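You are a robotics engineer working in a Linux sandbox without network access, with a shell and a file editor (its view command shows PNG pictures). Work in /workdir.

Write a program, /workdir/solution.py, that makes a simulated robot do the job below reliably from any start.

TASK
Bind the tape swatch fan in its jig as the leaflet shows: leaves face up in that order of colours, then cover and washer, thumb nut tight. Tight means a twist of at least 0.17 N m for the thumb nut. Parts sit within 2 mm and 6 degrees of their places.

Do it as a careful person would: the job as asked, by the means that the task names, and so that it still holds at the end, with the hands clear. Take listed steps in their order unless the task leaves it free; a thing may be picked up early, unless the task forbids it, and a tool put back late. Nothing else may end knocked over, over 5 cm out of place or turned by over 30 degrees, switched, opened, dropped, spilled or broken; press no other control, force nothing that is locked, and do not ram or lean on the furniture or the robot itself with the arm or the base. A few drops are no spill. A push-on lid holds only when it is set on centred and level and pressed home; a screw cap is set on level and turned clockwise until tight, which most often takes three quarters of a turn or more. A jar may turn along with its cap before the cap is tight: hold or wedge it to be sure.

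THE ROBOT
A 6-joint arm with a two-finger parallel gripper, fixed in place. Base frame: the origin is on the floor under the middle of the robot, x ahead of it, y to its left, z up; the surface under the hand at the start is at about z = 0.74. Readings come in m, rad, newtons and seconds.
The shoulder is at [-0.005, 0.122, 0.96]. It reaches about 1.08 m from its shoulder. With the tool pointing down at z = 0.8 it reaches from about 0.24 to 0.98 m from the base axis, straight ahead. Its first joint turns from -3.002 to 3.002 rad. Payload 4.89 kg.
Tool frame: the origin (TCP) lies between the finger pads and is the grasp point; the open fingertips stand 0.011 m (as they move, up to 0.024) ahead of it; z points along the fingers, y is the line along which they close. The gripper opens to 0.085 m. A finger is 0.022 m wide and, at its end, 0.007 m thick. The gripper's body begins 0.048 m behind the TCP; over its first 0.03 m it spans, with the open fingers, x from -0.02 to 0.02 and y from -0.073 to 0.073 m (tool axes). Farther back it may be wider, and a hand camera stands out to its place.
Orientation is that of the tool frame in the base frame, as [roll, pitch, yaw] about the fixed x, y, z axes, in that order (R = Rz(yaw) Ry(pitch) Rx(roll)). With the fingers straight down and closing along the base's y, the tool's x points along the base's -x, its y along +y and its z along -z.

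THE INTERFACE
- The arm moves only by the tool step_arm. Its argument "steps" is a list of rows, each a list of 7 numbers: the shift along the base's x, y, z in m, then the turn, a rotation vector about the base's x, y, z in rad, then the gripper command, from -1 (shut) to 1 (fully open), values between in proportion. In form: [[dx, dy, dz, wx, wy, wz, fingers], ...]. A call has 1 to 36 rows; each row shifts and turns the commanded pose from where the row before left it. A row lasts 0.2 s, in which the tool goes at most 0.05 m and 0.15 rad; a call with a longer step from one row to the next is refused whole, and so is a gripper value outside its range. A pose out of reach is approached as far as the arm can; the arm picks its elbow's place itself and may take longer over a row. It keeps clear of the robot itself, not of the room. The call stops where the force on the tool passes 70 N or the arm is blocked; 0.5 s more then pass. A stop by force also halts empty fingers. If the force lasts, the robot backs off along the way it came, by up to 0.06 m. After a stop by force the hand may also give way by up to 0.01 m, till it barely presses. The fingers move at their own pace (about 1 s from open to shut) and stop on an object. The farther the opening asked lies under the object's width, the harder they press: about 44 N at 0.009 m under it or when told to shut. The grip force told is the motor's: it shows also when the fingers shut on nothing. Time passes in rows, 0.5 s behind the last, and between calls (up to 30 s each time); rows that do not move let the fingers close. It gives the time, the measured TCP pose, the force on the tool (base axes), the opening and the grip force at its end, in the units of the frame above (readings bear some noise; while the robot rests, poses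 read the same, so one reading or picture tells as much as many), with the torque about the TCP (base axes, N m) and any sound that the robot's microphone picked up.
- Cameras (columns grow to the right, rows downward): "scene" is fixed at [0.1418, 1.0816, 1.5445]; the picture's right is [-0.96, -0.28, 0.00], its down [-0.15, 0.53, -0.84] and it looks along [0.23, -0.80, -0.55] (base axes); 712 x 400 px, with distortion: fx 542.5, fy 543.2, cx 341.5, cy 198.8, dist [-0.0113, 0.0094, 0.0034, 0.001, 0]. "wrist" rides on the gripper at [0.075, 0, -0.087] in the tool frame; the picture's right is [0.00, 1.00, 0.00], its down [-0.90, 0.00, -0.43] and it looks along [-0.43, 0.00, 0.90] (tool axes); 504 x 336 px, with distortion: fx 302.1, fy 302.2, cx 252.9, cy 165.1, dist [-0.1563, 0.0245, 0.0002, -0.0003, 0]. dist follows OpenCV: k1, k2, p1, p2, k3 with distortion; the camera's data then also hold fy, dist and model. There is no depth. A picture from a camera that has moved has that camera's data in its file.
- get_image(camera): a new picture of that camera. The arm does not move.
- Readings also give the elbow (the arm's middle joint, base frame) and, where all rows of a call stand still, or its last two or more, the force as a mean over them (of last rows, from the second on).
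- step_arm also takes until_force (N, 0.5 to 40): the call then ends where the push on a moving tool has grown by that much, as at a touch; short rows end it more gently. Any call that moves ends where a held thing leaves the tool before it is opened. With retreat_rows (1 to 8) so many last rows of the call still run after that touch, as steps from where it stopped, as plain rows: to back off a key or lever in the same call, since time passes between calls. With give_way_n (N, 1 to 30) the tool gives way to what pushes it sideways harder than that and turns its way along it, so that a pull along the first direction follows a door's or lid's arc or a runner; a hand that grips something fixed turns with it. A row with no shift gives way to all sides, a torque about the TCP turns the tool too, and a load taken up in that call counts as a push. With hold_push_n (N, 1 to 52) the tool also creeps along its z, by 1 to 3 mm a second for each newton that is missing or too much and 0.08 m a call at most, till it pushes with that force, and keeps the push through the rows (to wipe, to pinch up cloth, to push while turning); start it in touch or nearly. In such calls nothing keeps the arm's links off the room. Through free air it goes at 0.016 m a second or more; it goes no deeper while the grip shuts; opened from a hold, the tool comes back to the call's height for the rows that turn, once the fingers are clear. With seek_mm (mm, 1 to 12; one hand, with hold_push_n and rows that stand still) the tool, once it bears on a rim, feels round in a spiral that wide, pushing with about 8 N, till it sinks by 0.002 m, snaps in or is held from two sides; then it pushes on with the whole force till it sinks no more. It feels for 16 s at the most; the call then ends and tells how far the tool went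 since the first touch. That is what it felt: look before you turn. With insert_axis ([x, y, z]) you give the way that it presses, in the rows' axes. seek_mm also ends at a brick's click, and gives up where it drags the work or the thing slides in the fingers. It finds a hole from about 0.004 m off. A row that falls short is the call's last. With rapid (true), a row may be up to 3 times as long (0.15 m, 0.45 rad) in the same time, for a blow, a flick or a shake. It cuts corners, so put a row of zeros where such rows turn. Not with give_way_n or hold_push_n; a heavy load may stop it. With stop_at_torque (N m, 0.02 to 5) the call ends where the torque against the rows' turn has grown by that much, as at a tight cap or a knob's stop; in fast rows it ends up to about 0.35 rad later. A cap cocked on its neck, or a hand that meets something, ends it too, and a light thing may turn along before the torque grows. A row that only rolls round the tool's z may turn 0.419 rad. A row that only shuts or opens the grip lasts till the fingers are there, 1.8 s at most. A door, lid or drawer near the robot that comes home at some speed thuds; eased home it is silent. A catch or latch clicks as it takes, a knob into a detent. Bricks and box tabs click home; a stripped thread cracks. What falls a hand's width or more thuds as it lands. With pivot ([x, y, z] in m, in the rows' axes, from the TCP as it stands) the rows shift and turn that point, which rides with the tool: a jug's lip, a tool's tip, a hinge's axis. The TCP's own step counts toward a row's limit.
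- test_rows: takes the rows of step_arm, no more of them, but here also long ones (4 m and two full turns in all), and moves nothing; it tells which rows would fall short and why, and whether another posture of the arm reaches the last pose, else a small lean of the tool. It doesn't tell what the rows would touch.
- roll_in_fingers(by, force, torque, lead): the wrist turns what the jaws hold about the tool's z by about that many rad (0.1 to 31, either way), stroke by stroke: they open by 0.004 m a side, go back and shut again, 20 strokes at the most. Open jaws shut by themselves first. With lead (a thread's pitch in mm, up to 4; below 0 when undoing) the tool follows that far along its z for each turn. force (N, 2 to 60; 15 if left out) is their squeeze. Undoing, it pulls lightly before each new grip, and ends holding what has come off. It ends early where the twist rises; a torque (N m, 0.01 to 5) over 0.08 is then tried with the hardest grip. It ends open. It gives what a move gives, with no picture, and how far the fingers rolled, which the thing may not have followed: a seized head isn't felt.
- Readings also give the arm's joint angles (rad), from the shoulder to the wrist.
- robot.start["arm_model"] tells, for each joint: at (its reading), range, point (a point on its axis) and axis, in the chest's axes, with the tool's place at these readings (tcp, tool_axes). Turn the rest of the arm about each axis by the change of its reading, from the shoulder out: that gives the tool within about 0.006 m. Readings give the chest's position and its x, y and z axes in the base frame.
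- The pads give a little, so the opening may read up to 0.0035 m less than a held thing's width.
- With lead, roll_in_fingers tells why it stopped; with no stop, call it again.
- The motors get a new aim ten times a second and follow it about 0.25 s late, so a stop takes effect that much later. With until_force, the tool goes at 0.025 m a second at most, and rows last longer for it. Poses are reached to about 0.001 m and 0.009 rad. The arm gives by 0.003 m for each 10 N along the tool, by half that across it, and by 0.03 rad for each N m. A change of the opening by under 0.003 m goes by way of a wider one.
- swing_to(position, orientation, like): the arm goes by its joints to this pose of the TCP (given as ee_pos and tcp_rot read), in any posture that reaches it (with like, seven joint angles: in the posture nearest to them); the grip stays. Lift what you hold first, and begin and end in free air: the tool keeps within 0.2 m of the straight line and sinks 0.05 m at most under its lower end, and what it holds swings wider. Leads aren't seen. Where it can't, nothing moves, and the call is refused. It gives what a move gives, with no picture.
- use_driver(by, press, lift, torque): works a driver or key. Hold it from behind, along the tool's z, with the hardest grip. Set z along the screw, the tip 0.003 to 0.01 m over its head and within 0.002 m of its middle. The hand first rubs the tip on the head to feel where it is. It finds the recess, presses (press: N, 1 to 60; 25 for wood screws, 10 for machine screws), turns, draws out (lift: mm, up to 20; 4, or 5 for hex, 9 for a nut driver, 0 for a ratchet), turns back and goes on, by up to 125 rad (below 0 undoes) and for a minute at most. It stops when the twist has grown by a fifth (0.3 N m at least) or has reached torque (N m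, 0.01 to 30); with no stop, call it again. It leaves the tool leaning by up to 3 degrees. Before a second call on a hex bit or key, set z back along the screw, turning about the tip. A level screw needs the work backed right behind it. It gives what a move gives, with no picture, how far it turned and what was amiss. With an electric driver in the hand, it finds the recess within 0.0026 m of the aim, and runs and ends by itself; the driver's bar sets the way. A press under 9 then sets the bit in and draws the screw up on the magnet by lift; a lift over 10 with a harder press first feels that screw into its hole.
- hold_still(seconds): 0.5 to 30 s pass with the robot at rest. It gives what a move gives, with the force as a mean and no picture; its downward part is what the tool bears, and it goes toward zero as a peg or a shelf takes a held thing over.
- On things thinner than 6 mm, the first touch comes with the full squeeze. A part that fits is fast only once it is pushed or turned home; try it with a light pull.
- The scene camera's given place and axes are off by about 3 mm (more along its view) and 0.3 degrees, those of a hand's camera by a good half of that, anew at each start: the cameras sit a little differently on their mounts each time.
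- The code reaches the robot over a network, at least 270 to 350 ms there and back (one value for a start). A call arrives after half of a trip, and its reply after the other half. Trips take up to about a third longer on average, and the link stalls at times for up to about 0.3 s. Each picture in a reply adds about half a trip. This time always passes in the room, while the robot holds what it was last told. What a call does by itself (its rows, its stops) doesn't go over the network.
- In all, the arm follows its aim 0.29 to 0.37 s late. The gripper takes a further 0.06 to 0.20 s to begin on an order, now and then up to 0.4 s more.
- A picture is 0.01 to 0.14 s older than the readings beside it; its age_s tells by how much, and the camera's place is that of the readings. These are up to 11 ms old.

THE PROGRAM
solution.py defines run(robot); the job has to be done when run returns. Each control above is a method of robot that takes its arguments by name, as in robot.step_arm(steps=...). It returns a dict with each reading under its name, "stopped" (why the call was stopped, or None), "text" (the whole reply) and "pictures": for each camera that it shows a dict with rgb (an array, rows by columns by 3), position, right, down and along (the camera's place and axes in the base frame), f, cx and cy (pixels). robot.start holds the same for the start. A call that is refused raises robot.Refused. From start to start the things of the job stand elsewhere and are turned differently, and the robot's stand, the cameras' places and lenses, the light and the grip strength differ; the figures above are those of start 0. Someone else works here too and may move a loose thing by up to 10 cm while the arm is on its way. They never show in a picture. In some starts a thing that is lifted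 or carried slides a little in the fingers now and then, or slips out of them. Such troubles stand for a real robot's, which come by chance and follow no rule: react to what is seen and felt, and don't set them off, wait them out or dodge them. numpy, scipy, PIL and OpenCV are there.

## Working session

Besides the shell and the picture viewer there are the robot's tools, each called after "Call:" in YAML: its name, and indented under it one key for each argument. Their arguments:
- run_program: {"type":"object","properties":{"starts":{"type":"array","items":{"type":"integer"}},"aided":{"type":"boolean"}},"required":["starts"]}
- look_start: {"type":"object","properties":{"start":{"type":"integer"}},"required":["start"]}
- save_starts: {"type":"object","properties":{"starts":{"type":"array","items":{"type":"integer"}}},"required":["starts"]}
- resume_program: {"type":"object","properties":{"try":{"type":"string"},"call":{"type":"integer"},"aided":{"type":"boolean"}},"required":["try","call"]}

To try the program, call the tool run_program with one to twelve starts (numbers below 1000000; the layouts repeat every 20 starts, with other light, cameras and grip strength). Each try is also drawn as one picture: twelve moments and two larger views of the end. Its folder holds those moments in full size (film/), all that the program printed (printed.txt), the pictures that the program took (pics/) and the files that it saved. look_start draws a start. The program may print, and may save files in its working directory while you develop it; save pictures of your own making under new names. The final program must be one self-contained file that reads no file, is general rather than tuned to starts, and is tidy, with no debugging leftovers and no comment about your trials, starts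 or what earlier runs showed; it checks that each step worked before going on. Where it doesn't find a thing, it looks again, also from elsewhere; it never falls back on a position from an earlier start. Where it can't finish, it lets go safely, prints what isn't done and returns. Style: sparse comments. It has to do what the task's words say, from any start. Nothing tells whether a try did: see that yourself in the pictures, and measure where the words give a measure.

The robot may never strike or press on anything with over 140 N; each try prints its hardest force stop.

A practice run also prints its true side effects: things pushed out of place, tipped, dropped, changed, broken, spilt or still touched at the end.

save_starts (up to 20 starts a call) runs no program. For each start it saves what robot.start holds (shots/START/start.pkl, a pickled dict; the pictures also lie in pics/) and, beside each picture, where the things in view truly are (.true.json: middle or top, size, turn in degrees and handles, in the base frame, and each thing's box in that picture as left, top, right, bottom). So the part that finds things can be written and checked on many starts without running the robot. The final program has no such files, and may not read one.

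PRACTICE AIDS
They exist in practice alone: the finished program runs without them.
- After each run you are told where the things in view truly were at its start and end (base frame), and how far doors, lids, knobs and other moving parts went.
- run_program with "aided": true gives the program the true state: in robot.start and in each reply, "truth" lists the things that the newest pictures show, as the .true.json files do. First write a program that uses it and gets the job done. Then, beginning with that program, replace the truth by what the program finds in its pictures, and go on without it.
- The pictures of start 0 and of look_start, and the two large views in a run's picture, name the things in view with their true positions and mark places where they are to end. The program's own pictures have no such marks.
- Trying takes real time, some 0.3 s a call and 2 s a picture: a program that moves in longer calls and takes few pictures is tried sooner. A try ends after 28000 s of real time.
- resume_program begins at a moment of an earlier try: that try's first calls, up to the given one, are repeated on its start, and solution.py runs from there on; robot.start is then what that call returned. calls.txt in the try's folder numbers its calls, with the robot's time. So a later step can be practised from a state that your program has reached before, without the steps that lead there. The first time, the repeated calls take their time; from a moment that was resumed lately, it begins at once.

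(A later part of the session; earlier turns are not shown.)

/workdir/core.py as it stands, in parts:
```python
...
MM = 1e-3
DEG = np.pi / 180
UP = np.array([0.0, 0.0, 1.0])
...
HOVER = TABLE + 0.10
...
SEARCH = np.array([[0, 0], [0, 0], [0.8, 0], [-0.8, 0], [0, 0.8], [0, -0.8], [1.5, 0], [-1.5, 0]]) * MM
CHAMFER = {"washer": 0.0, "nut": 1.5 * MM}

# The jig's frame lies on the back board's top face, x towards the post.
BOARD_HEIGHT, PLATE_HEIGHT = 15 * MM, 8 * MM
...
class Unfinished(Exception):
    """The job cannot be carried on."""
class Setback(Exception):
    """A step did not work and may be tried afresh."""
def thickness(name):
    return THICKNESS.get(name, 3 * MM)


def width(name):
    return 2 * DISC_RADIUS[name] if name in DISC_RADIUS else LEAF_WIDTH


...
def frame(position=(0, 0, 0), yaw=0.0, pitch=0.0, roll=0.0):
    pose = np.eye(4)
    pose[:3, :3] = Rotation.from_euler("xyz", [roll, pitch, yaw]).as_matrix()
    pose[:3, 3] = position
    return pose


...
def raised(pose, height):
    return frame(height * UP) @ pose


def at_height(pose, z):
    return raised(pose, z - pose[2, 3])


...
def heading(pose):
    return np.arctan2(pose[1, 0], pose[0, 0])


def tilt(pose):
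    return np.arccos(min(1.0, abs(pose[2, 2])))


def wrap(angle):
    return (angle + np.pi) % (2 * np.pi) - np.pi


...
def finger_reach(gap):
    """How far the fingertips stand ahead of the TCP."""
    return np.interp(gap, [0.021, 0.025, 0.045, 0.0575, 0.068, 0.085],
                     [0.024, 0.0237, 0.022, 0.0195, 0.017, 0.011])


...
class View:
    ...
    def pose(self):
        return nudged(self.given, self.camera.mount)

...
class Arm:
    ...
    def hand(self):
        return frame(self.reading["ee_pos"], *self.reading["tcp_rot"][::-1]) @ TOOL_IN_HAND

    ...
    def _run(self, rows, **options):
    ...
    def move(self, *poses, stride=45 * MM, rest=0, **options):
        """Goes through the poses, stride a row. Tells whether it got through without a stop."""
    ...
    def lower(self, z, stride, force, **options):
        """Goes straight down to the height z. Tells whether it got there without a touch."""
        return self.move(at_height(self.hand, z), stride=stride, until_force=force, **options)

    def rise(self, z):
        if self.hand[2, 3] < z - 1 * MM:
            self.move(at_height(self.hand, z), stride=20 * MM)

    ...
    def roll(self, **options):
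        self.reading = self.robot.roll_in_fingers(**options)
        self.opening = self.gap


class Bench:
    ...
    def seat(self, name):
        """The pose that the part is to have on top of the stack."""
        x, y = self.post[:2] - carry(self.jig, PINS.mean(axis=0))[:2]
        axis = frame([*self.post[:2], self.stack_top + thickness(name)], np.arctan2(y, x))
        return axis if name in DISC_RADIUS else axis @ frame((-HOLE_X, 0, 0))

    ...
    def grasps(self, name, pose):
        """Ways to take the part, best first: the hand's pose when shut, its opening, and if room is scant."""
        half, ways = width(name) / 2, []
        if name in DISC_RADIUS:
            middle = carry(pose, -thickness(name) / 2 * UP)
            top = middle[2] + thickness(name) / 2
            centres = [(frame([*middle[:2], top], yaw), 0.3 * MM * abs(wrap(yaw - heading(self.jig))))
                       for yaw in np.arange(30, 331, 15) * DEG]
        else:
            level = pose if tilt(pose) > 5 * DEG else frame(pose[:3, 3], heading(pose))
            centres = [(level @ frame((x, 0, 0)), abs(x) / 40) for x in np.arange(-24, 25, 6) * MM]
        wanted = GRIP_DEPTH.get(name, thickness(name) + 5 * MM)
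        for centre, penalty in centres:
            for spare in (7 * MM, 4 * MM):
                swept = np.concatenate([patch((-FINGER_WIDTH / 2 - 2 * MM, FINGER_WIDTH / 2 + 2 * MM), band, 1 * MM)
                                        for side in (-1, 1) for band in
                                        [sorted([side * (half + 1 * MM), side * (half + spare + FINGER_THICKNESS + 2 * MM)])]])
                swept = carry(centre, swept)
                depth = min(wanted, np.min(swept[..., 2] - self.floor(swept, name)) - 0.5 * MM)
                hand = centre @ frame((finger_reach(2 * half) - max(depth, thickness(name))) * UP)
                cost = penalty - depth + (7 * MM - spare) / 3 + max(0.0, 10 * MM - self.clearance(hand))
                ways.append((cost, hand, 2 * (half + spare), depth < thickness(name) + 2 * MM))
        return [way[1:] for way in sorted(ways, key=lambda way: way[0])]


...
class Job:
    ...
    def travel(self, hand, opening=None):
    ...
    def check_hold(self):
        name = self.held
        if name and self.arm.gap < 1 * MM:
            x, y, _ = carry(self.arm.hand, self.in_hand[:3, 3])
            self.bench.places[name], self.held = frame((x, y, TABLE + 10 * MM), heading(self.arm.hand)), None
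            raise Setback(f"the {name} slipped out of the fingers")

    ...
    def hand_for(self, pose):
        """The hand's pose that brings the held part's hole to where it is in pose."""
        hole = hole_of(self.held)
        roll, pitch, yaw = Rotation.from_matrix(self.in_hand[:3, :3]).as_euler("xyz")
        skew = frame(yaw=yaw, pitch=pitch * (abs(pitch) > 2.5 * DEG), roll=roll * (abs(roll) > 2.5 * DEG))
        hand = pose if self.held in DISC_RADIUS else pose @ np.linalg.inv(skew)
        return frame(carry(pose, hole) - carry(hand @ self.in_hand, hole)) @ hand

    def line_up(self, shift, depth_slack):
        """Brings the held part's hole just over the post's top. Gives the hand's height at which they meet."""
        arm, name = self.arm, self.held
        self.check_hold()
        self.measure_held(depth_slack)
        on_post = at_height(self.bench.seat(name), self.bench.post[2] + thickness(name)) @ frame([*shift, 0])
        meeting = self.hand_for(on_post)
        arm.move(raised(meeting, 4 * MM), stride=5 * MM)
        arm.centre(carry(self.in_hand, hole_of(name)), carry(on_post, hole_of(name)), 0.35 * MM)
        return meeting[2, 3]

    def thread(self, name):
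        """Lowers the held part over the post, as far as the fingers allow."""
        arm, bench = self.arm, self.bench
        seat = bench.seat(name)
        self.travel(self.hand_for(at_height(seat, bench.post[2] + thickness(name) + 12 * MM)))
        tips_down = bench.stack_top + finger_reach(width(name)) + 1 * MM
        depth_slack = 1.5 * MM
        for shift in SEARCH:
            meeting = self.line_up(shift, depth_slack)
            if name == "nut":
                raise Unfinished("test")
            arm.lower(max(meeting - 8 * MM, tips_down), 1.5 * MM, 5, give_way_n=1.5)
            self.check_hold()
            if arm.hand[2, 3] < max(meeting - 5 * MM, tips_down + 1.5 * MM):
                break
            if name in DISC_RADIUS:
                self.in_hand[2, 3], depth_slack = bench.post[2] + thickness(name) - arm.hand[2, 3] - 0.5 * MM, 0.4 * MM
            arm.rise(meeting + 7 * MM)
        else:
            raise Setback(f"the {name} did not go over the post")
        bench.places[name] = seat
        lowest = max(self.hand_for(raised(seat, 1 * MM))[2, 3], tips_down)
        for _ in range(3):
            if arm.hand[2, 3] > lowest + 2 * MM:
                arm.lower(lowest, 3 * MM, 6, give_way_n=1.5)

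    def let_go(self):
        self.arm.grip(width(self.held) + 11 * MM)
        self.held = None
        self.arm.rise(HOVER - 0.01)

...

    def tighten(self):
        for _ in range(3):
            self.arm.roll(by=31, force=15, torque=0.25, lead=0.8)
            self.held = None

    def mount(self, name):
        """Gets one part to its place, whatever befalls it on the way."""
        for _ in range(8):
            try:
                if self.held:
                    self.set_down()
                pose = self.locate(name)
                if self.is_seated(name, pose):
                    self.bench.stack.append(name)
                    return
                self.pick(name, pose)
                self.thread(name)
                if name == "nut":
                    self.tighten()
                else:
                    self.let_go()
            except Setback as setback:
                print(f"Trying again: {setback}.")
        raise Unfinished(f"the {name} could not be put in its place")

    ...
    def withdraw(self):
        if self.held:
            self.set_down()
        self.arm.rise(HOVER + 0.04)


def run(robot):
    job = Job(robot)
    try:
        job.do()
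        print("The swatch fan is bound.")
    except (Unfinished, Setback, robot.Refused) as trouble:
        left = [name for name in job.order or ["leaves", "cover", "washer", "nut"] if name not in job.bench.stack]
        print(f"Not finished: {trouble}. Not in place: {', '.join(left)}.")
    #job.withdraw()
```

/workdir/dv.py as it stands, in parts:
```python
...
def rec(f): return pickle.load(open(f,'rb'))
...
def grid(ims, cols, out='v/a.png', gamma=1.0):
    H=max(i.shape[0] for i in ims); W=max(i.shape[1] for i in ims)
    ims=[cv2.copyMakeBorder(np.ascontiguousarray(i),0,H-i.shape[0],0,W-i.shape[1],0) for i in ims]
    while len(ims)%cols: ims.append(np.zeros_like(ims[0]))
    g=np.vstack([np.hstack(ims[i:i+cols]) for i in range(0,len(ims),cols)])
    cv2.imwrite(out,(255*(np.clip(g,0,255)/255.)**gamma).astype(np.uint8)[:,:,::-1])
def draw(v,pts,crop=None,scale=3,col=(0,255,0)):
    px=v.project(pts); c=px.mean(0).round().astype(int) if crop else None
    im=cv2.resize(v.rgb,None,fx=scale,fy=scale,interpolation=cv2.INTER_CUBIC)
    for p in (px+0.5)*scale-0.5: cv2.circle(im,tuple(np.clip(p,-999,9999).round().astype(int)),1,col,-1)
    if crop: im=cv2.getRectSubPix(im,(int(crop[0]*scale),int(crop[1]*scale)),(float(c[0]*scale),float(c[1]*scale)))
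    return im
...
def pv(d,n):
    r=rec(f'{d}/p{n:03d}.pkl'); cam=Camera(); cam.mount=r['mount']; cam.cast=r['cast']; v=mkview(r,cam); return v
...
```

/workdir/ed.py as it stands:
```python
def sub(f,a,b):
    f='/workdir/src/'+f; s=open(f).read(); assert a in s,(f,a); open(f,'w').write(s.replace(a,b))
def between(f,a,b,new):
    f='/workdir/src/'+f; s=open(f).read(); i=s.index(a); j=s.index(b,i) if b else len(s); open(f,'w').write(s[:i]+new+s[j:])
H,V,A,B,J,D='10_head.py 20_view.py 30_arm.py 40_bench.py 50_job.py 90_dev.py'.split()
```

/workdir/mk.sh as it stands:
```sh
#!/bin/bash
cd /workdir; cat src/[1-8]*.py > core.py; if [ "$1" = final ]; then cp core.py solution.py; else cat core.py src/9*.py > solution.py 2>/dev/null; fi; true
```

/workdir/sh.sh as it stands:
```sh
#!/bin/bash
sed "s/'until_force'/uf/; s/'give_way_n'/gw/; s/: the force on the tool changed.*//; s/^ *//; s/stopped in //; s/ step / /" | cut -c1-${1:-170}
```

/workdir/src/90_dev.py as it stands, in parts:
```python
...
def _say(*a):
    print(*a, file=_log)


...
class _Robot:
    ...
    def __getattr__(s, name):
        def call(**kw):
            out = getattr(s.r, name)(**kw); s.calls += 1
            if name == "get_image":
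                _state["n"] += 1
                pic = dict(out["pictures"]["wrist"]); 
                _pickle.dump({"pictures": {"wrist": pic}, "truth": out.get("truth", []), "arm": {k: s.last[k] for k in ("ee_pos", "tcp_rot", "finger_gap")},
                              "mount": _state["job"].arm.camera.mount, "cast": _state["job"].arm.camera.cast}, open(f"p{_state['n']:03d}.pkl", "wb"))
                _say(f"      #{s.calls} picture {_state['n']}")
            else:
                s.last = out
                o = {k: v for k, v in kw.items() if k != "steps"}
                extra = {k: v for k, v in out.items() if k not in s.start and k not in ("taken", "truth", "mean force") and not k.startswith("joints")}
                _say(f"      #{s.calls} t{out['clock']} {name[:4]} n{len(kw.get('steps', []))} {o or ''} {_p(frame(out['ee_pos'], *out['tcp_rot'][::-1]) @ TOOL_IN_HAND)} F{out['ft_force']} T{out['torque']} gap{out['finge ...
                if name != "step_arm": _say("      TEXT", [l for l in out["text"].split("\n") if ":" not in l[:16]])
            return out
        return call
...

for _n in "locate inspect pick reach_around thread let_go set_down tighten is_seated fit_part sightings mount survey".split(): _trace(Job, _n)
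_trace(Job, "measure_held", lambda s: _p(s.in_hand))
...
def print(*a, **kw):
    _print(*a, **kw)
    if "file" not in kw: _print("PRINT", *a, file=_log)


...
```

View /workdir/start0/pics/000_scene.png

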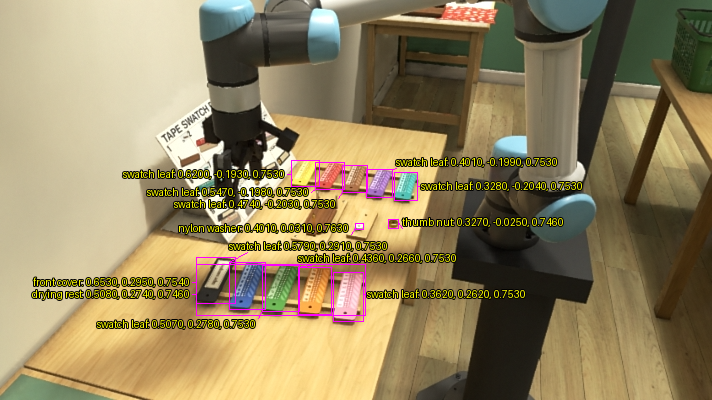

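```bash
cd /workdir && sed -n '80,230p' runs/016_start22/log.txt | grep -v picture | ./sh.sh 190
```

```text
< sightings brown [view1, view2, view3, view4] = [[0.6645, (459.6,-416.2,753.7 y70.3 p-0.6 r-2.8)]] 
< fit_part view3 cover = [(626.7,180.5,760.4 y109.6 p-5.1 r-3.4), 0.0000] 
< fit_part view4 cover = [(628.4,180.6,754.2 y109.1 p-0.6 r0.3), 0.9444] 
< fit_part view4 cover = [(990.0,80.5,754.0 y102.0 p0.0 r0.0), 0.0] 
< sightings cover [view1, view2, view3, view4] = [[0.6893, (628.4,180.6,754.2 y109.1 p-0.6 r0.3)]] 
< fit_part view2 washer = [(390.8,-86.5,753.6 y0.1 p2.8 r2.3), 1.0000] 
< sightings washer [view1, view2, view3, view4] = [[0.9137, (390.8,-86.5,753.6 y0.1 p2.8 r2.3)]] 
< fit_part view1 nut = [(332.7,-222.7,750.5 y-0.1 p23.0 r4.7), 0.8838] 
< fit_part view2 nut = [(338.4,-220.7,758.9 y0.7 p0.5 r-3.3), 0.8667] 
< sightings nut [view1, view2, view3, view4] = [[0.8456, (332.7,-222.7,750.5 y-0.1 p23.0 r4.7)]] 
> locate nut
> inspect nut (332.7,-222.7,750.5 y-0.1 p23.0 r4.7)
#27 t77.0 n7  (334.0,-261.8,839.8 y89.9 p0.1 r-0.0) F[-0.5, 0.4, -0.1] T[0.02, 0.03, 0.0] gap85.3  
< fit_part view14 nut = [(333.6,-222.1,750.9 y-6.3 p-5.6 r-6.1), 0.9211] 
< inspect = (333.6,-222.1,750.9 y-6.3 p-5.6 r-6.1) 
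< locate = (333.6,-222.1,750.9 y-6.3 p-5.6 r-6.1) 
> pick nut (333.6,-222.1,750.9 y-6.3 p-5.6 r-6.1)
> reach_around nut (333.6,-222.1,750.9 y-6.3 p-5.6 r-6.1) (334.1,-222.8,762.7 y90.0 p0.0 r0.0) 0.0384 True
#29 t80.2 n2  (333.8,-223.2,829.1 y89.9 p0.1 r-0.3) F[-0.6, 1.0, 0.1] T[0.0, 0.01, 0.01] gap38.4  
#30 t83.3 n11 {uf: 5} (333.7,-223.2,778.3 y89.9 p-0.3 r0.1) F[-1.1, -0.2, 0.2] T[0.02, 0.0, 0.01] gap38.4  
#31 t86.8 n14 {uf: 4} (333.0,-223.5,762.3 y89.9 p-0.3 r-0.0) F[0.2, 0.0, 1.1] T[0.01, -0.01, 0.02] gap38.4 STOP row 13
#32 t88.0 n1  (333.0,-223.5,763.8 y89.9 p-0.3 r0.1) F[-0.5, -0.1, -0.9] T[-0.06, -0.02, -0.02] gap38.4  
< reach_around = True 
#33 t89.8 n1  (333.0,-223.5,764.1 y89.9 p-0.3 r0.1) F[0.6, 0.7, 0.2] T[0.01, 0.01, 0.03] gap24.8  
#34 t91.4 n3  (332.9,-223.1,774.6 y89.9 p-0.3 r0.1) F[0.6, 0.3, -0.1] T[-0.03, -0.02, 0.02] gap24.8  
#35 t93.3 n4  (332.9,-223.2,839.4 y89.9 p-0.4 r0.1) F[-0.3, -0.6, -0.2] T[0.0, -0.01, 0.02] gap24.8  
=== offset 2.2
#36 t96.4 n10  (505.2,-90.2,833.7 y89.8 p0.2 r0.1) F[0.3, -0.5, 0.2] T[0.02, 0.03, 0.01] gap24.8  
> measure_held 0.0010
< measure_held = None (1.5,0.3,-11.9 y-0.1 p6.6 r-0.5)
#38 t98.5 n2  (506.1,-91.3,825.3 y90.3 p0.0 r-0.2) F[-0.9, -0.9, -1.1] T[0.01, -0.01, 0.03] gap24.8  
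#39 t99.7 n1  (505.3,-91.6,824.8 y90.2 p0.0 r-0.1) F[0.0, 0.4, -1.0] T[0.03, 0.0, 0.0] gap24.8  
#40 t100.8 n1  (505.3,-91.6,824.8 y90.2 p0.0 r-0.1) F[-0.5, 0.8, -0.7] T[0.03, -0.03, 0.03] gap24.8  
#41 t102.0 n1  (505.3,-90.2,824.7 y90.2 p0.0 r-0.1) F[0.5, 0.3, -0.3] T[-0.02, 0.01, 0.03] gap24.8  
#42 t103.2 n1  (505.2,-91.7,824.6 y90.2 p0.0 r-0.1) F[0.4, 0.0, -0.7] T[-0.01, 0.01, -0.03] gap24.8  
#43 t104.4 n1  (504.7,-90.9,825.2 y90.2 p0.0 r-0.1) F[-0.6, -0.3, -0.4] T[0.01, -0.04, -0.01] gap24.8  
#44 t105.6 n1  (504.8,-91.1,825.0 y90.2 p0.0 r-0.1) F[-0.5, 0.5, 0.1] T[-0.04, 0.0, 0.0] gap24.8  
#45 t108.6 n9 {uf: 4} (506.6,-90.9,818.3 y90.2 p0.2 r-0.3) F[1.8, -1.9, -0.8] T[-0.07, -0.12, -0.02] gap24.8 STOP row 9
TRUTH [([0.507, -0.09, 0.8], 121.0, 1)]
#47 t112.4 n12  (506.3,-90.4,818.5 y-64.0 p-0.2 r0.3) F[3.0, 0.2, 0.1] T[0.0, -0.11, -0.34] gap24.8  
#48 t114.8 n6 {'hold_push_n': 4} (507.1,-90.8,818.0 y-131.8 p0.1 r0.0) F[3.8, 0.2, 5.2] T[0.01, -0.08, 0.02] gap24.8  
TRUTH [([0.507, -0.091, 0.8], 57.0, 1)]
#50 t117.7 n6 {'hold_push_n': 4} (506.1,-90.9,818.3 y159.4 p0.1 r-0.1) F[1.5, 0.3, 5.0] T[0.09, -0.01, 0.05] gap24.4  
TRUTH [([0.506, -0.091, 0.8], -11.0, 2)]
#52 t120.3 n6 {'hold_push_n': 4} (506.6,-90.9,817.4 y90.4 p-0.1 r-0.5) F[4.0, -0.5, 2.0] T[-0.01, -0.14, 0.02] gap24.4  
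TRUTH [([0.507, -0.091, 0.799], -78.0, 1)]
#54 t122.9 n6 {'hold_push_n': 4} (506.6,-91.1,817.1 y21.7 p-0.2 r-0.1) F[4.1, -0.7, 3.6] T[-0.08, -0.12, 0.01] gap24.4  
TRUTH [([0.507, -0.091, 0.799], -146.0, 1)]
#56 t125.4 n5 {uf: 5} (505.4,-91.1,819.3 y21.6 p-0.4 r-0.1) F[0.7, 0.8, -1.1] T[0.05, -0.14, -0.01] gap24.4  
ENGAGED False
#57 t126.8 n2  (505.2,-91.1,840.0 y21.7 p-0.2 r-0.1) F[0.8, 0.4, -1.3] T[0.06, 0.02, -0.01] gap24.4  
=== offset 1.5
#58 t129.9 n11  (507.2,-90.8,833.3 y89.6 p-0.1 r0.1) F[-0.4, -0.5, -0.7] T[0.0, 0.04, -0.03] gap24.4  
> measure_held 0.0010
< measure_held = None (0.7,0.3,-12.0 y0.1 p3.6 r-0.6)
#60 t132.3 n2  (506.6,-91.2,825.1 y90.0 p0.2 r-0.2) F[0.4, -0.8, -1.0] T[0.05, -0.04, -0.04] gap24.4  
#61 t133.5 n1  (506.4,-90.8,824.9 y90.0 p0.4 r-0.4) F[1.6, -1.3, -1.6] T[-0.08, -0.05, 0.0] gap24.4  
#62 t134.7 n1  (506.2,-90.6,824.8 y90.0 p0.4 r-0.4) F[2.1, -0.8, 0.2] T[-0.02, -0.15, -0.02] gap24.4  
#63 t135.9 n1  (505.7,-89.9,825.2 y90.1 p0.4 r-0.4) F[1.6, -1.9, -1.8] T[-0.02, -0.11, 0.0] gap24.4  
#64 t137.0 n1  (505.9,-89.8,825.3 y90.1 p0.3 r-0.3) F[1.2, 0.4, 0.1] T[-0.02, -0.09, 0.06] gap24.4  
#65 t138.2 n1  (505.6,-90.1,825.3 y90.1 p0.2 r-0.5) F[2.7, 0.6, 0.3] T[0.07, -0.15, -0.01] gap24.4  
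#66 t140.3 n9 {uf: 4} (506.5,-90.4,823.2 y90.0 p0.4 r-0.5) F[1.7, -1.7, 0.6] T[-0.08, -0.1, 0.03] gap24.4 STOP row 6
TRUTH [([0.507, -0.091, 0.805], -77.0, 2)]
#68 t144.1 n12  (505.7,-90.3,824.0 y-63.9 p0.1 r0.1) F[1.9, -0.9, 3.7] T[0.0, -0.1, -0.01] gap23.9  
#69 t146.3 n6 {'hold_push_n': 4} (505.4,-90.0,823.9 y-132.3 p0.3 r-0.3) F[0.4, -1.0, 3.2] T[0.03, 0.02, 0.03] gap23.9  
TRUTH [([0.506, -0.09, 0.806], 62.0, 3)]
#71 t148.9 n6 {'hold_push_n': 4} (505.3,-89.9,824.1 y158.8 p0.2 r-0.4) F[0.0, 0.6, 3.8] T[0.09, 0.05, 0.01] gap23.9  
TRUTH [([0.505, -0.09, 0.806], -7.0, 3)]
#73 t151.6 n6 {'hold_push_n': 4} (506.6,-90.8,821.0 y89.8 p0.2 r-0.2) F[2.6, 0.4, 0.3] T[0.03, -0.23, 0.05] gap23.9  
TRUTH [([0.507, -0.091, 0.803], -76.0, 2)]
#75 t154.2 n6 {'hold_push_n': 4} (506.9,-91.0,819.4 y21.1 p-0.1 r-0.8) F[5.9, -0.3, 3.0] T[-0.2, -0.26, 0.02] gap23.9  
TRUTH [([0.507, -0.091, 0.801], -144.0, 2)]
#77 t156.7 n5 {uf: 5} (506.0,-91.1,821.1 y20.7 p0.1 r-0.2) F[2.4, -1.7, -2.8] T[-0.1, -0.19, 0.02] gap24.4  
ENGAGED False
#78 t157.9 n1  (505.0,-90.2,839.8 y20.9 p0.3 r0.1) F[0.0, 0.4, -0.8] T[-0.01, -0.01, 0.01] gap24.4  
=== offset 0.8
#79 t161.1 n11  (507.3,-90.5,833.0 y90.1 p0.3 r-0.0) F[0.1, -0.2, -1.4] T[0.01, -0.02, -0.02] gap24.4  
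> measure_held 0.0010
< measure_held = None (-0.0,0.6,-12.5 y-0.3 p3.4 r-1.2)
#81 t163.3 n2  (507.1,-89.9,825.8 y90.1 p-0.5 r-0.1) F[-0.3, 0.3, -0.7] T[0.02, -0.01, -0.01] gap24.4  
#82 t165.5 n9 {uf: 4} (507.1,-89.8,823.1 y90.1 p-0.4 r-0.1) F[0.3, 0.2, 0.1] T[-0.01, 0.0, 0.03] gap23.7 STOP row 7
TRUTH [([0.507, -0.09, 0.805], -75.0, 3)]
#84 t169.4 n12  (506.9,-89.7,823.6 y-63.8 p0.0 r0.1) F[1.2, -0.4, 1.7] T[0.02, -0.07, 0.0] gap23.7  
#85 t171.7 n6 {'hold_push_n': 4} (506.6,-89.7,823.6 y-132.5 p0.0 r-0.4) F[-0.7, 0.7, 3.4] T[0.13, 0.13, 0.04] gap23.7  
TRUTH [([0.506, -0.09, 0.806], 62.0, 2)]
#87 t174.3 n6 {'hold_push_n': 4} (507.3,-89.6,824.0 y158.9 p-0.3 r-0.3) F[-0.2, 0.9, 3.3] T[0.15, 0.03, 0.05] gap23.7  
TRUTH [([0.507, -0.089, 0.806], -6.0, 2)]
#89 t177.0 n6 {'hold_push_n': 4} (507.8,-89.8,823.6 y89.8 p-0.6 r0.1) F[0.9, -0.2, 2.2] T[0.11, -0.01, 0.0] gap23.7  
TRUTH [([0.508, -0.09, 0.806], -75.0, 0)]
#91 t179.6 n6 {'hold_push_n': 4} (507.5,-89.6,823.3 y21.1 p-0.4 r0.1) F[0.3, 0.1, 1.8] T[0.02, -0.03, 0.03] gap23.7  
TRUTH [([0.508, -0.09, 0.805], -144.0, 0)]
#93 t182.1 n5 {uf: 5} (507.1,-89.6,825.8 y21.1 p-0.4 r0.2) F[0.5, -0.7, -1.4] T[0.02, -0.04, -0.02] gap23.7  
ENGAGED False
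#94 t183.4 n1  (507.3,-89.7,840.2 y21.1 p-0.4 r0.2) F[-0.2, -0.8, -0.6] T[-0.03, 0.04, 0.01] gap23.7  
=== offset 0
#95 t186.5 n11  (507.1,-89.6,834.1 y90.0 p-0.1 r-0.3) F[-1.1, -0.3, -0.4] T[0.02, 0.02, 0.03] gap23.7  
> measure_held 0.0010
< measure_held = None (1.0,0.7,-12.0 y-0.2 p5.9 r-0.8)
#97 t188.8 n2  (507.9,-90.6,824.5 y90.0 p0.2 r0.1) F[0.0, -0.2, -0.8] T[0.03, -0.01, -0.02] gap23.7  
#98 t191.3 n8 {uf: 4} (508.1,-90.4,817.2 y89.9 p0.2 r0.1) F[-0.1, 0.1, -1.1] T[-0.03, 0.0, 0.0] gap23.7  
TRUTH [([0.508, -0.091, 0.799], -75.0, 1)]
#100 t195.2 n12  (507.7,-90.6,817.6 y-64.2 p0.1 r0.1) F[-0.1, 0.7, -0.3] T[0.02, 0.02, -0.01] gap23.7  
#101 t197.4 n6 {'hold_push_n': 4} (507.9,-90.7,817.3 y-132.7 p0.2 r0.2) F[0.0, 0.0, 1.9] T[0.01, -0.01, 0.03] gap23.7  
TRUTH [([0.508, -0.091, 0.799], 62.0, 0)]
#103 t200.0 n6 {'hold_push_n': 4} (508.0,-90.7,817.1 y158.6 p0.2 r0.2) F[-0.5, 1.0, 3.4] T[0.07, 0.0, 0.03] gap23.7  
TRUTH [([0.508, -0.091, 0.799], -6.0, 0)]
#105 t202.7 n6 {'hold_push_n': 4} (507.9,-90.6,816.9 y89.8 p0.2 r0.2) F[0.4, 0.4, 2.7] T[0.03, -0.01, 0.03] gap23.7  
TRUTH [([0.508, -0.091, 0.799], -75.0, 0)]
#107 t205.5 n6 {'hold_push_n': 4} (507.9,-90.7,816.8 y21.1 p0.2 r0.1) F[-1.0, 0.1, 3.1] T[-0.02, 0.01, 0.02] gap23.7  
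TRUTH [([0.508, -0.091, 0.799], -144.0, 0)]
#109 t208.0 n5 {uf: 5} (507.7,-90.6,818.9 y21.0 p0.2 r0.2) F[-0.1, -0.3, -1.5] T[-0.01, 0.01, 0.0] gap23.7  
ENGAGED False
#110 t248.5 roll n0 {'by': 8, 'force': 15, 'torque': 0.25, 'lead': 0.8} (508.0,-91.5,818.5 y102.9 p-0.3 r0.6) F[0.7, 0.3, -0.3] T[-0.01, 0.0, 0.03] gap36.4  {'fingers rolled': 7.994, 'stroke
TEXT []
-0.14]
torque: [-0.01, 0.0, 0.03]
finger_gap: 0.0364
grip_force: 0.0
joint angles: [-0.497, 0.243, 0.0, 2.246, 2.477, 1.574, 0.848]
elbow: [0.15, -0.0416, 1.3723]
chest position: [-0.0001, -0.0001, 0.96]
chest axes: [[1.0, 0.0, 0.0], [0.0, 1.0, 0.0], [0.0, 0.0, 1.0]]
fingers rolled: 7.994
strokes: 4
TRUTH [([0.508, -0.09, 0.798], 118.0, 0)]
```

```bash
cd /workdir && grep -n -A60 "mount washer" runs/012_start20/log.txt | grep -v picture | ./sh.sh 170 | head -50; cat runs/012_start20/printed.txt
```

```text
657:> mount washer
658-> locate washer
659-> inspect washer (399.4,30.0,758.8 y0.1 p5.3 r1.4)
660-      #319 t552.4 n4  (400.2,-9.9,840.9 y90.1 p0.0 r0.0) F[0.2, 0.3, -0.3] T[0.0, -0.02, -0.02] gap85.1  
662-  < fit_part view68 washer = [(399.9,30.7,765.6 y0.1 p-1.3 r-2.1), 1.0000] 
663-  < inspect = (399.9,30.7,765.6 y0.1 p-1.3 r-2.1) 
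664-  < locate = (399.9,30.7,765.6 y0.1 p-1.3 r-2.1) 
665-  < is_seated washer (399.9,30.7,765.6 y0.1 p-1.3 r-2.1) = False 
666-> pick washer (399.9,30.7,765.6 y0.1 p-1.3 r-2.1)
667-> reach_around washer (399.9,30.7,765.6 y0.1 p-1.3 r-2.1) (399.9,30.6,786.1 y90.0 p0.0 r0.0) 0.0360 True
668-      #321 t555.2 n2  (400.1,30.9,829.8 y89.7 p0.0 r-0.2) F[0.4, -0.6, 0.8] T[0.02, 0.0, -0.03] gap36.5  
669-      #322 t557.4 n6 {uf: 5} (399.4,30.2,799.3 y90.2 p0.0 r-0.1) F[0.5, 0.3, 0.0] T[-0.04, -0.01, 0.0] gap36.5  
670-      #323 t560.7 n12 {uf: 4} (399.4,30.3,783.1 y89.7 p0.0 r-0.1) F[-0.2, 0.2, -0.1] T[0.01, 0.01, -0.03] gap36.5  
671-      #324 t561.8 n1  (399.7,30.1,786.5 y90.2 p0.3 r0.3) F[0.5, -0.2, 0.4] T[0.01, 0.02, -0.01] gap36.5  
672-  < reach_around = True 
673-      #325 t563.8 n1  (399.5,30.1,786.3 y90.2 p0.2 r0.4) F[-0.4, -0.4, -0.1] T[0.03, -0.02, 0.0] gap0.0  
674-PRINT Trying again: the washer is not in the fingers.
675-> locate washer
676-> inspect washer (399.9,30.7,765.6 y0.1 p-1.3 r-2.1)
677-      #326 t565.7 n3  (400.0,30.5,830.3 y90.2 p0.2 r0.3) F[-0.5, -0.4, 0.3] T[-0.01, -0.02, -0.03] gap0.0  
678-      #327 t567.0 n2  (399.5,-10.2,839.2 y89.9 p-0.4 r-0.2) F[-0.4, -1.4, -0.6] T[0.06, -0.02, -0.01] gap52.4  
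680-  < fit_part view69 washer = [(402.5,28.5,759.0 y-1.0 p-43.4 r4.8), 0.8652] 
681-  < inspect = (402.5,28.5,759.0 y-1.0 p-43.4 r4.8) 
682-  < locate = (402.5,28.5,759.0 y-1.0 p-43.4 r4.8) 
683-  < is_seated washer (402.5,28.5,759.0 y-1.0 p-43.4 r4.8) = False 
684-> pick washer (402.5,28.5,759.0 y-1.0 p-43.4 r4.8)
685-> reach_around washer (402.5,28.5,759.0 y-1.0 p-43.4 r4.8) (403.1,28.5,779.7 y90.0 p0.0 r0.0) 0.0360 True
686-      #329 t569.4 n2  (403.7,27.9,829.7 y89.8 p0.3 r0.1) F[0.4, 0.2, 0.0] T[0.0, -0.03, 0.04] gap36.1  
687-      #330 t571.9 n8 {uf: 5} (403.0,30.4,794.2 y90.4 p-0.2 r0.3) F[0.6, -0.4, 0.0] T[0.03, -0.01, 0.0] gap36.1  
688-      #331 t573.0 n1 {gw: 4, uf: 8} (403.0,27.8,793.0 y89.9 p0.0 r-0.3) F[-0.1, 0.4, -0.4] T[-0.01, 0.01, 0.0] gap36.1  
689-      #332 t576.3 n12 {uf: 4} (402.8,29.0,776.0 y89.9 p0.3 r0.1) F[-0.2, -0.1, -0.1] T[0.04, -0.01, 0.0] gap36.1  
690-      #333 t577.5 n1  (402.7,28.9,779.3 y89.9 p-0.4 r-0.1) F[0.5, 0.1, -0.5] T[0.03, -0.03, 0.0] gap36.1  
691-  < reach_around = True 
692-      #334 t583.4 n1  (403.1,28.9,780.9 y89.9 p-0.4 r-0.2) F[0.4, 0.7, 5.6] T[0.01, -0.02, 0.03] gap13.8  
693-PRINT Trying again: the washer is not in the fingers.
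694-> locate washer
695-> inspect washer (402.5,28.5,759.0 y-1.0 p-43.4 r4.8)
696-      #335 t585.3 n3  (403.4,29.4,828.2 y89.9 p-0.4 r-0.1) F[0.2, 0.8, -1.0] T[0.03, 0.04, -0.01] gap13.8  
697-      #336 t587.2 n2  (401.5,-11.4,840.7 y89.9 p-0.1 r-0.0) F[-0.1, 0.2, -0.1] T[-0.01, -0.02, 0.0] gap85.1  
699-  < fit_part view70 washer = [(404.1,27.4,758.5 y-1.0 p-39.4 r-5.5), 0.0000] 
700-  < sightings washer [view70] = [] 
701-> survey 0
702-      #338 t590.8 n10  (580.1,218.8,1079.1 y90.1 p-11.2 r0.1) F[0.2, 0.5, 0.2] T[0.03, 0.02, 0.0] gap85.1  
704-      #340 t593.5 n6  (581.0,29.8,1079.7 y90.0 p-11.3 r-0.0) F[-0.8, 0.4, 0.6] T[0.03, 0.01, 0.01] gap85.1  
706-      #342 t596.1 n6  (579.6,-160.3,1081.2 y90.1 p-11.5 r-0.1) F[-0.2, -0.3, -0.6] T[0.0, -0.04, -0.02] gap85.1  
708-      #344 t598.8 n6  (579.5,-349.5,1080.0 y90.1 p-11.5 r-0.1) F[-0.2, -0.4, 0.2] T[-0.03, 0.02, 0.01] gap85.1  
710-  < survey = [view71, view72, view73, view74] 
711-  < fit_part view71 washer = [(490.7,50.0,757.3 y0.1 p-1.0 r-14.2), 0.4175] 
712-  < fit_part view71 washer = [(517.9,48.8,755.3 y-0.7 p7.9 r-9.4), 0.3452] 
713-  < sightings washer [view71, view72, view73, view74] = [[0.1293, (490.7,50.0,757.3 y0.1 p-1.0 r-14.2)]] 
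Trying again: the washer is not in the fingers.
Trying again: the washer is not in the fingers.
Not finished: the washer is nowhere to be seen. Not in place: washer, nut.
clock 648.1 real 765 calls 369 pictures 86
```

```bash
cd /workdir && grep -n "measure_post" -B8 runs/016_start22/log.txt | ./sh.sh 150 | head -14; cat > t9.py <<'E'
from dv import *
d='runs/016_start22'
ims=[]
for n in (7,8,11,13):
    v=pv(d,n); p=np.array([[0.5083,-0.0908,z] for z in (0.790,0.797,0.800)])
    ims.append(draw(v,p,crop=(50,60),scale=6))
grid(ims,4,gamma=0.8)
print([t for t in rec(d+'/p013.pkl')['truth'] if 'leaf' not in t['name']])
E
python3 t9.py; grep -h "STOP" runs/012_start20/log.txt | ./sh.sh 120 | head -30
```

```text
18-      #13 t29.8 n14  (536.8,-140.0,853.7 y179.9 p-24.8 r0.4) F[-0.9, 0.2, 0.2] T[-0.05, -0.01, 0.05] gap85.3  
19-      #14 picture 7
20-      #15 t32.5 n6  (475.7,-139.4,852.9 y179.9 p9.8 r-0.3) F[0.0, 0.2, 0.3] T[-0.04, 0.01, 0.0] gap85.3  
21-      #16 picture 8
22-      #17 t36.8 n14  (507.4,-106.7,852.4 y90.1 p10.2 r0.2) F[0.4, 0.1, -0.6] T[0.01, 0.0, -0.01] gap85.3  
23-      #18 picture 9
24-      #19 t39.0 n4  (508.5,-143.6,858.9 y90.3 p-10.0 r-0.4) F[-0.6, 0.2, 0.5] T[0.02, 0.0, 0.04] gap85.3  
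25-      #20 picture 10
26:> measure_post
27-      #21 t41.8 n3  (531.3,-128.8,831.7 y89.7 p-0.3 r0.2) F[0.7, -0.5, 0.4] T[0.0, 0.01, -0.02] gap85.3  
28-      #22 picture 11
29-      #23 t43.9 n3  (482.5,-130.1,831.8 y90.4 p0.1 r-0.2) F[0.2, -0.2, 0.9] T[-0.03, 0.02, -0.01] gap85.3  
30-      #24 picture 12
31-      #25 t45.8 n2  (507.3,-95.7,831.2 y90.4 p0.0 r0.4) F[0.5, 1.2, 0.6] T[-0.01, -0.05, 0.01] gap85.3  
[{'name': 'front cover', 'centre': [0.629, 0.18, 0.754], 'size': [0.14, 0.045, 0.004], 'yaw': -71.0, 'tilt': 0, 'foot_top_z': [0.752, 0.756]}, {'name': 'nylon washer', 'centre': [0.397, -0.087, 0.763], 'size': [0.022, 0.022, 0.002], 'yaw': 96.0, 'tilt': 0, 'foot_top_z': [0.762, 0.764]}, {'name': 'thumb nut', 'centre': [0.334, -0.223, 0.746], 'size': [0.025, 0.025, 0.012], 'yaw': 120.0, 'tilt': 0, 'foot_top_z': [0.74, 0.752]}, {'name': 'back board', 'centre': [0.508, -0.145, 0.772], 'size': [0.14, 0.045, 0.049], 'yaw': -90.0, 'tilt': 0, 'foot_top_z': [0.748, 0.797]}, {'name': 'peg block', 'centre': [0.4, -0.119, 0.753], 'size': [0.12, 0.05, 0.026], 'yaw': -84.0, 'tilt': 0, 'foot_top_z': [0.74, 0.766]}, {'name': 'drying rest', 'centre': [0.491, 0.13, 0.746], 'size': [0.098, 0.35, 0.012], 'yaw': -71.0, 'tilt': 0, 'foot_top_z': [0.74, 0.752]}]
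#42 t99.8 n9 {uf: 3, gw: 1.5} (508.6,6.3,813.3 y90.0 p-0.3 r-0.2) F[0.0, -0.2, 0.1] T[0.01, 0.02, 0.0] gap44.9 STOP row 
#49 t108.1 n8 {uf: 3, gw: 1.5} (509.0,5.5,812.7 y90.5 p-0.2 r-0.3) F[-0.4, 0.2, -0.3] T[-0.02, 0.0, -0.01] gap44.9 STOP 
#57 t117.5 n8 {uf: 3, gw: 1.5} (508.2,6.5,813.7 y90.0 p0.0 r0.1) F[-0.9, 0.0, 0.0] T[0.02, -0.03, 0.01] gap44.9 STOP row
#62 t124.5 n10 {uf: 6, gw: 1.5} (508.3,4.3,802.2 y90.5 p0.0 r0.1) F[-0.5, 0.1, 0.9] T[0.04, 0.04, 0.0] gap44.9 STOP row 
#84 t162.0 n9 {uf: 6, gw: 1.5} (508.5,5.2,806.3 y90.2 p0.1 r0.0) F[-1.7, -0.1, 0.6] T[-0.09, 0.02, -0.06] gap44.7 STOP r
#133 t255.8 n8 {uf: 6, gw: 1.5} (508.8,22.9,804.5 y90.2 p0.5 r-0.2) F[0.1, 0.6, 0.1] T[0.03, -0.01, -0.02] gap44.6 STOP 
#134 t257.1 n7 {uf: 6, gw: 1.5} (508.9,23.0,804.5 y90.2 p0.5 r-0.2) F[-0.2, 0.9, 0.8] T[0.02, 0.03, 0.0] gap44.6 STOP ro
#135 t258.4 n7 {uf: 6, gw: 1.5} (508.9,23.0,804.5 y90.2 p0.5 r-0.2) F[-0.3, 0.0, 0.8] T[0.04, 0.03, 0.0] gap44.6 STOP ro
#156 t293.9 n7 {uf: 6, gw: 1.5} (509.1,4.9,804.2 y90.2 p0.6 r-0.4) F[-0.4, -0.8, -0.4] T[0.02, 0.04, 0.0] gap44.9 STOP r
#157 t295.1 n6 {uf: 6, gw: 1.5} (508.7,5.3,803.3 y90.2 p0.7 r-0.4) F[-0.8, 0.2, 0.0] T[-0.01, -0.02, -0.04] gap44.9 STOP
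#236 t432.4 n3 {uf: 6, gw: 1.5} (508.7,4.5,803.7 y90.0 p0.2 r0.0) F[0.3, 0.5, 0.5] T[0.05, 0.01, 0.01] gap44.6 STOP row 
#257 t467.2 n8 {uf: 3, gw: 1.5} (508.7,6.1,814.0 y89.9 p0.2 r0.3) F[-0.2, -1.0, 1.1] T[0.04, 0.04, 0.03] gap45.0 STOP ro
#265 t476.5 n8 {uf: 3, gw: 1.5} (508.4,6.2,813.8 y90.4 p0.0 r-0.1) F[0.8, -1.0, -0.1] T[-0.01, 0.05, -0.02] gap45.0 STOP
#269 t481.4 n8 {uf: 3, gw: 1.5} (508.3,6.1,813.6 y89.9 p0.0 r-0.1) F[-0.1, 0.1, -0.8] T[0.03, 0.03, -0.03] gap45.0 STOP 
#277 t490.8 n9 {uf: 3, gw: 1.5} (508.2,4.7,813.5 y90.0 p0.1 r0.2) F[-1.0, 0.1, 0.4] T[0.03, 0.0, 0.05] gap45.0 STOP row 
#285 t500.1 n8 {uf: 3, gw: 1.5} (506.7,4.8,813.8 y90.0 p-0.5 r-0.1) F[-0.1, 0.6, 0.5] T[0.08, 0.0, -0.03] gap45.0 STOP r
```

View /workdir/v/a.png

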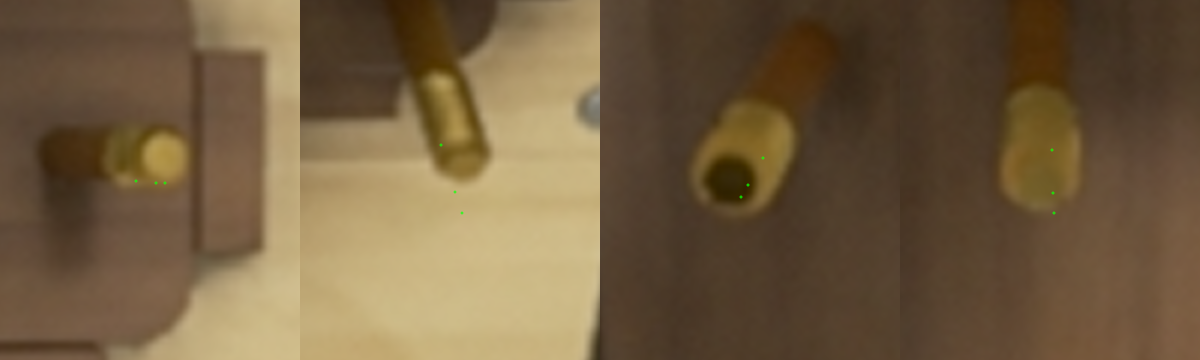

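```bash
cd /workdir && cat > e1.py <<'E'
from ed import *
sub(H,'CHAMFER = {"washer": 0.0, "nut": 1.5 * MM}\n','CHAMFER = {"washer": 0.0, "nut": 1.5 * MM}\nPITCH_MM, TWIST = 0.8, 0.24\n')
sub(A,'''    def rise(self, z):''','''    def seek(self):
        """Feels round for the hole, pushing gently."""
        self._run([np.zeros(6)] * 4, hold_push_n=8, seek_mm=3)

    def rise(self, z):''')
sub(B,'''            top = middle[2] + thickness(name) / 2
            centres = [(frame([*middle[:2], top], yaw), 0.3 * MM * abs(wrap(yaw - heading(self.jig))))
                       for yaw in np.arange(30, 331, 15) * DEG]
''','''            lean = pose[:3, 2] * (tilt(pose) > 15 * DEG)
            centres = [frame(middle + thickness(name) / 2 * UP, yaw) for yaw in np.arange(30, 331, 15) * DEG]
            centres = [(centre, 0.3 * MM * abs(wrap(heading(centre) - heading(self.jig)))
                        + 30 * MM * abs(lean @ centre[:3, 1])) for centre in centres]
''')
sub(B,'''        for centre, penalty in centres:
''','''        least, ample = min(wanted, thickness(name)), min(wanted, thickness(name) + 2 * MM)
        for centre, penalty in centres:
''')
sub(B,'max(depth, thickness(name))) * UP)','max(depth, least)) * UP)')
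sub(B,'depth < thickness(name) + 2 * MM))','depth < ample))')
sub(J,'''        arm.move(raised(meeting, 4 * MM), stride=5 * MM)
''','''        arm.move(raised(meeting, 7 * MM if name == "nut" else 4 * MM), stride=5 * MM)
''')
sub(J,'''            if name == "nut":
                raise Unfinished("test")
''','')
between(J,'    def tighten(self):','    def mount','''    def start_nut(self):
        """Sets the held nut down on the post's thread."""
        arm, bench = self.arm, self.bench
        self.travel(self.hand_for(at_height(bench.seat("nut"), bench.post[2] + thickness("nut") + 14 * MM)))
        for shift in SEARCH[:4]:
            meeting = self.line_up(shift, 1.5 * MM)
            arm.lower(meeting - 7 * MM, 1 * MM, 4)
            self.check_hold()
            if arm.hand[2, 3] > meeting - 2 * MM:
                arm.seek()
            if arm.hand[2, 3] < meeting - 1.5 * MM:
                bench.places["nut"] = bench.seat("nut")
                return
            arm.rise(meeting + 9 * MM)
        raise Setback("the nut did not go over the post")

    def tighten(self):
        arm, bench = self.arm, self.bench
        around = np.r_[bench.post[:2], bench.stack_top + finger_reach(width("nut")) + 2 * MM]
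        for _ in range(6):
            arm.roll(by=12, force=15, torque=TWIST, lead=PITCH_MM)
            self.held = None
            if arm.reading["stopped"]:
                break
            arm.centre((0, 0, 0), around, 0.5 * MM)
            arm.lower(around[2], 2 * MM, 4)
        arm.rise(HOVER)

''')
sub(J,'''                self.thread(name)
                if name == "nut":
                    self.tighten()
                else:
                    self.let_go()
''','''                if name == "nut":
                    self.start_nut()
                    self.tighten()
                else:
                    self.thread(name)
                    self.let_go()
''')
sub(J,'    #job.withdraw()','    job.withdraw()')
sub(D,'''                if name != "step_arm": _say("      TEXT", [l for l in out["text"].split("\\n") if ":" not in l[:16]])''','''                if name != "step_arm" or "seek_mm" in kw: _say("      TEXT", [l for l in out["text"].split("\\n") if l.split(":")[0] not in out or l.startswith("stopped")])
                if name != "step_arm" and out.get("truth"): _say("      TRUTH", [(t["centre"], t["yaw"], t["tilt"]) for t in out["truth"] if t["name"] == "thumb nut"])''')
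sub(D,'thread let_go','thread start_nut let_go')
E
python3 e1.py && ./mk.sh && python3 -c "import solution" && rm -f log.txt
```

```text
(no output)
```

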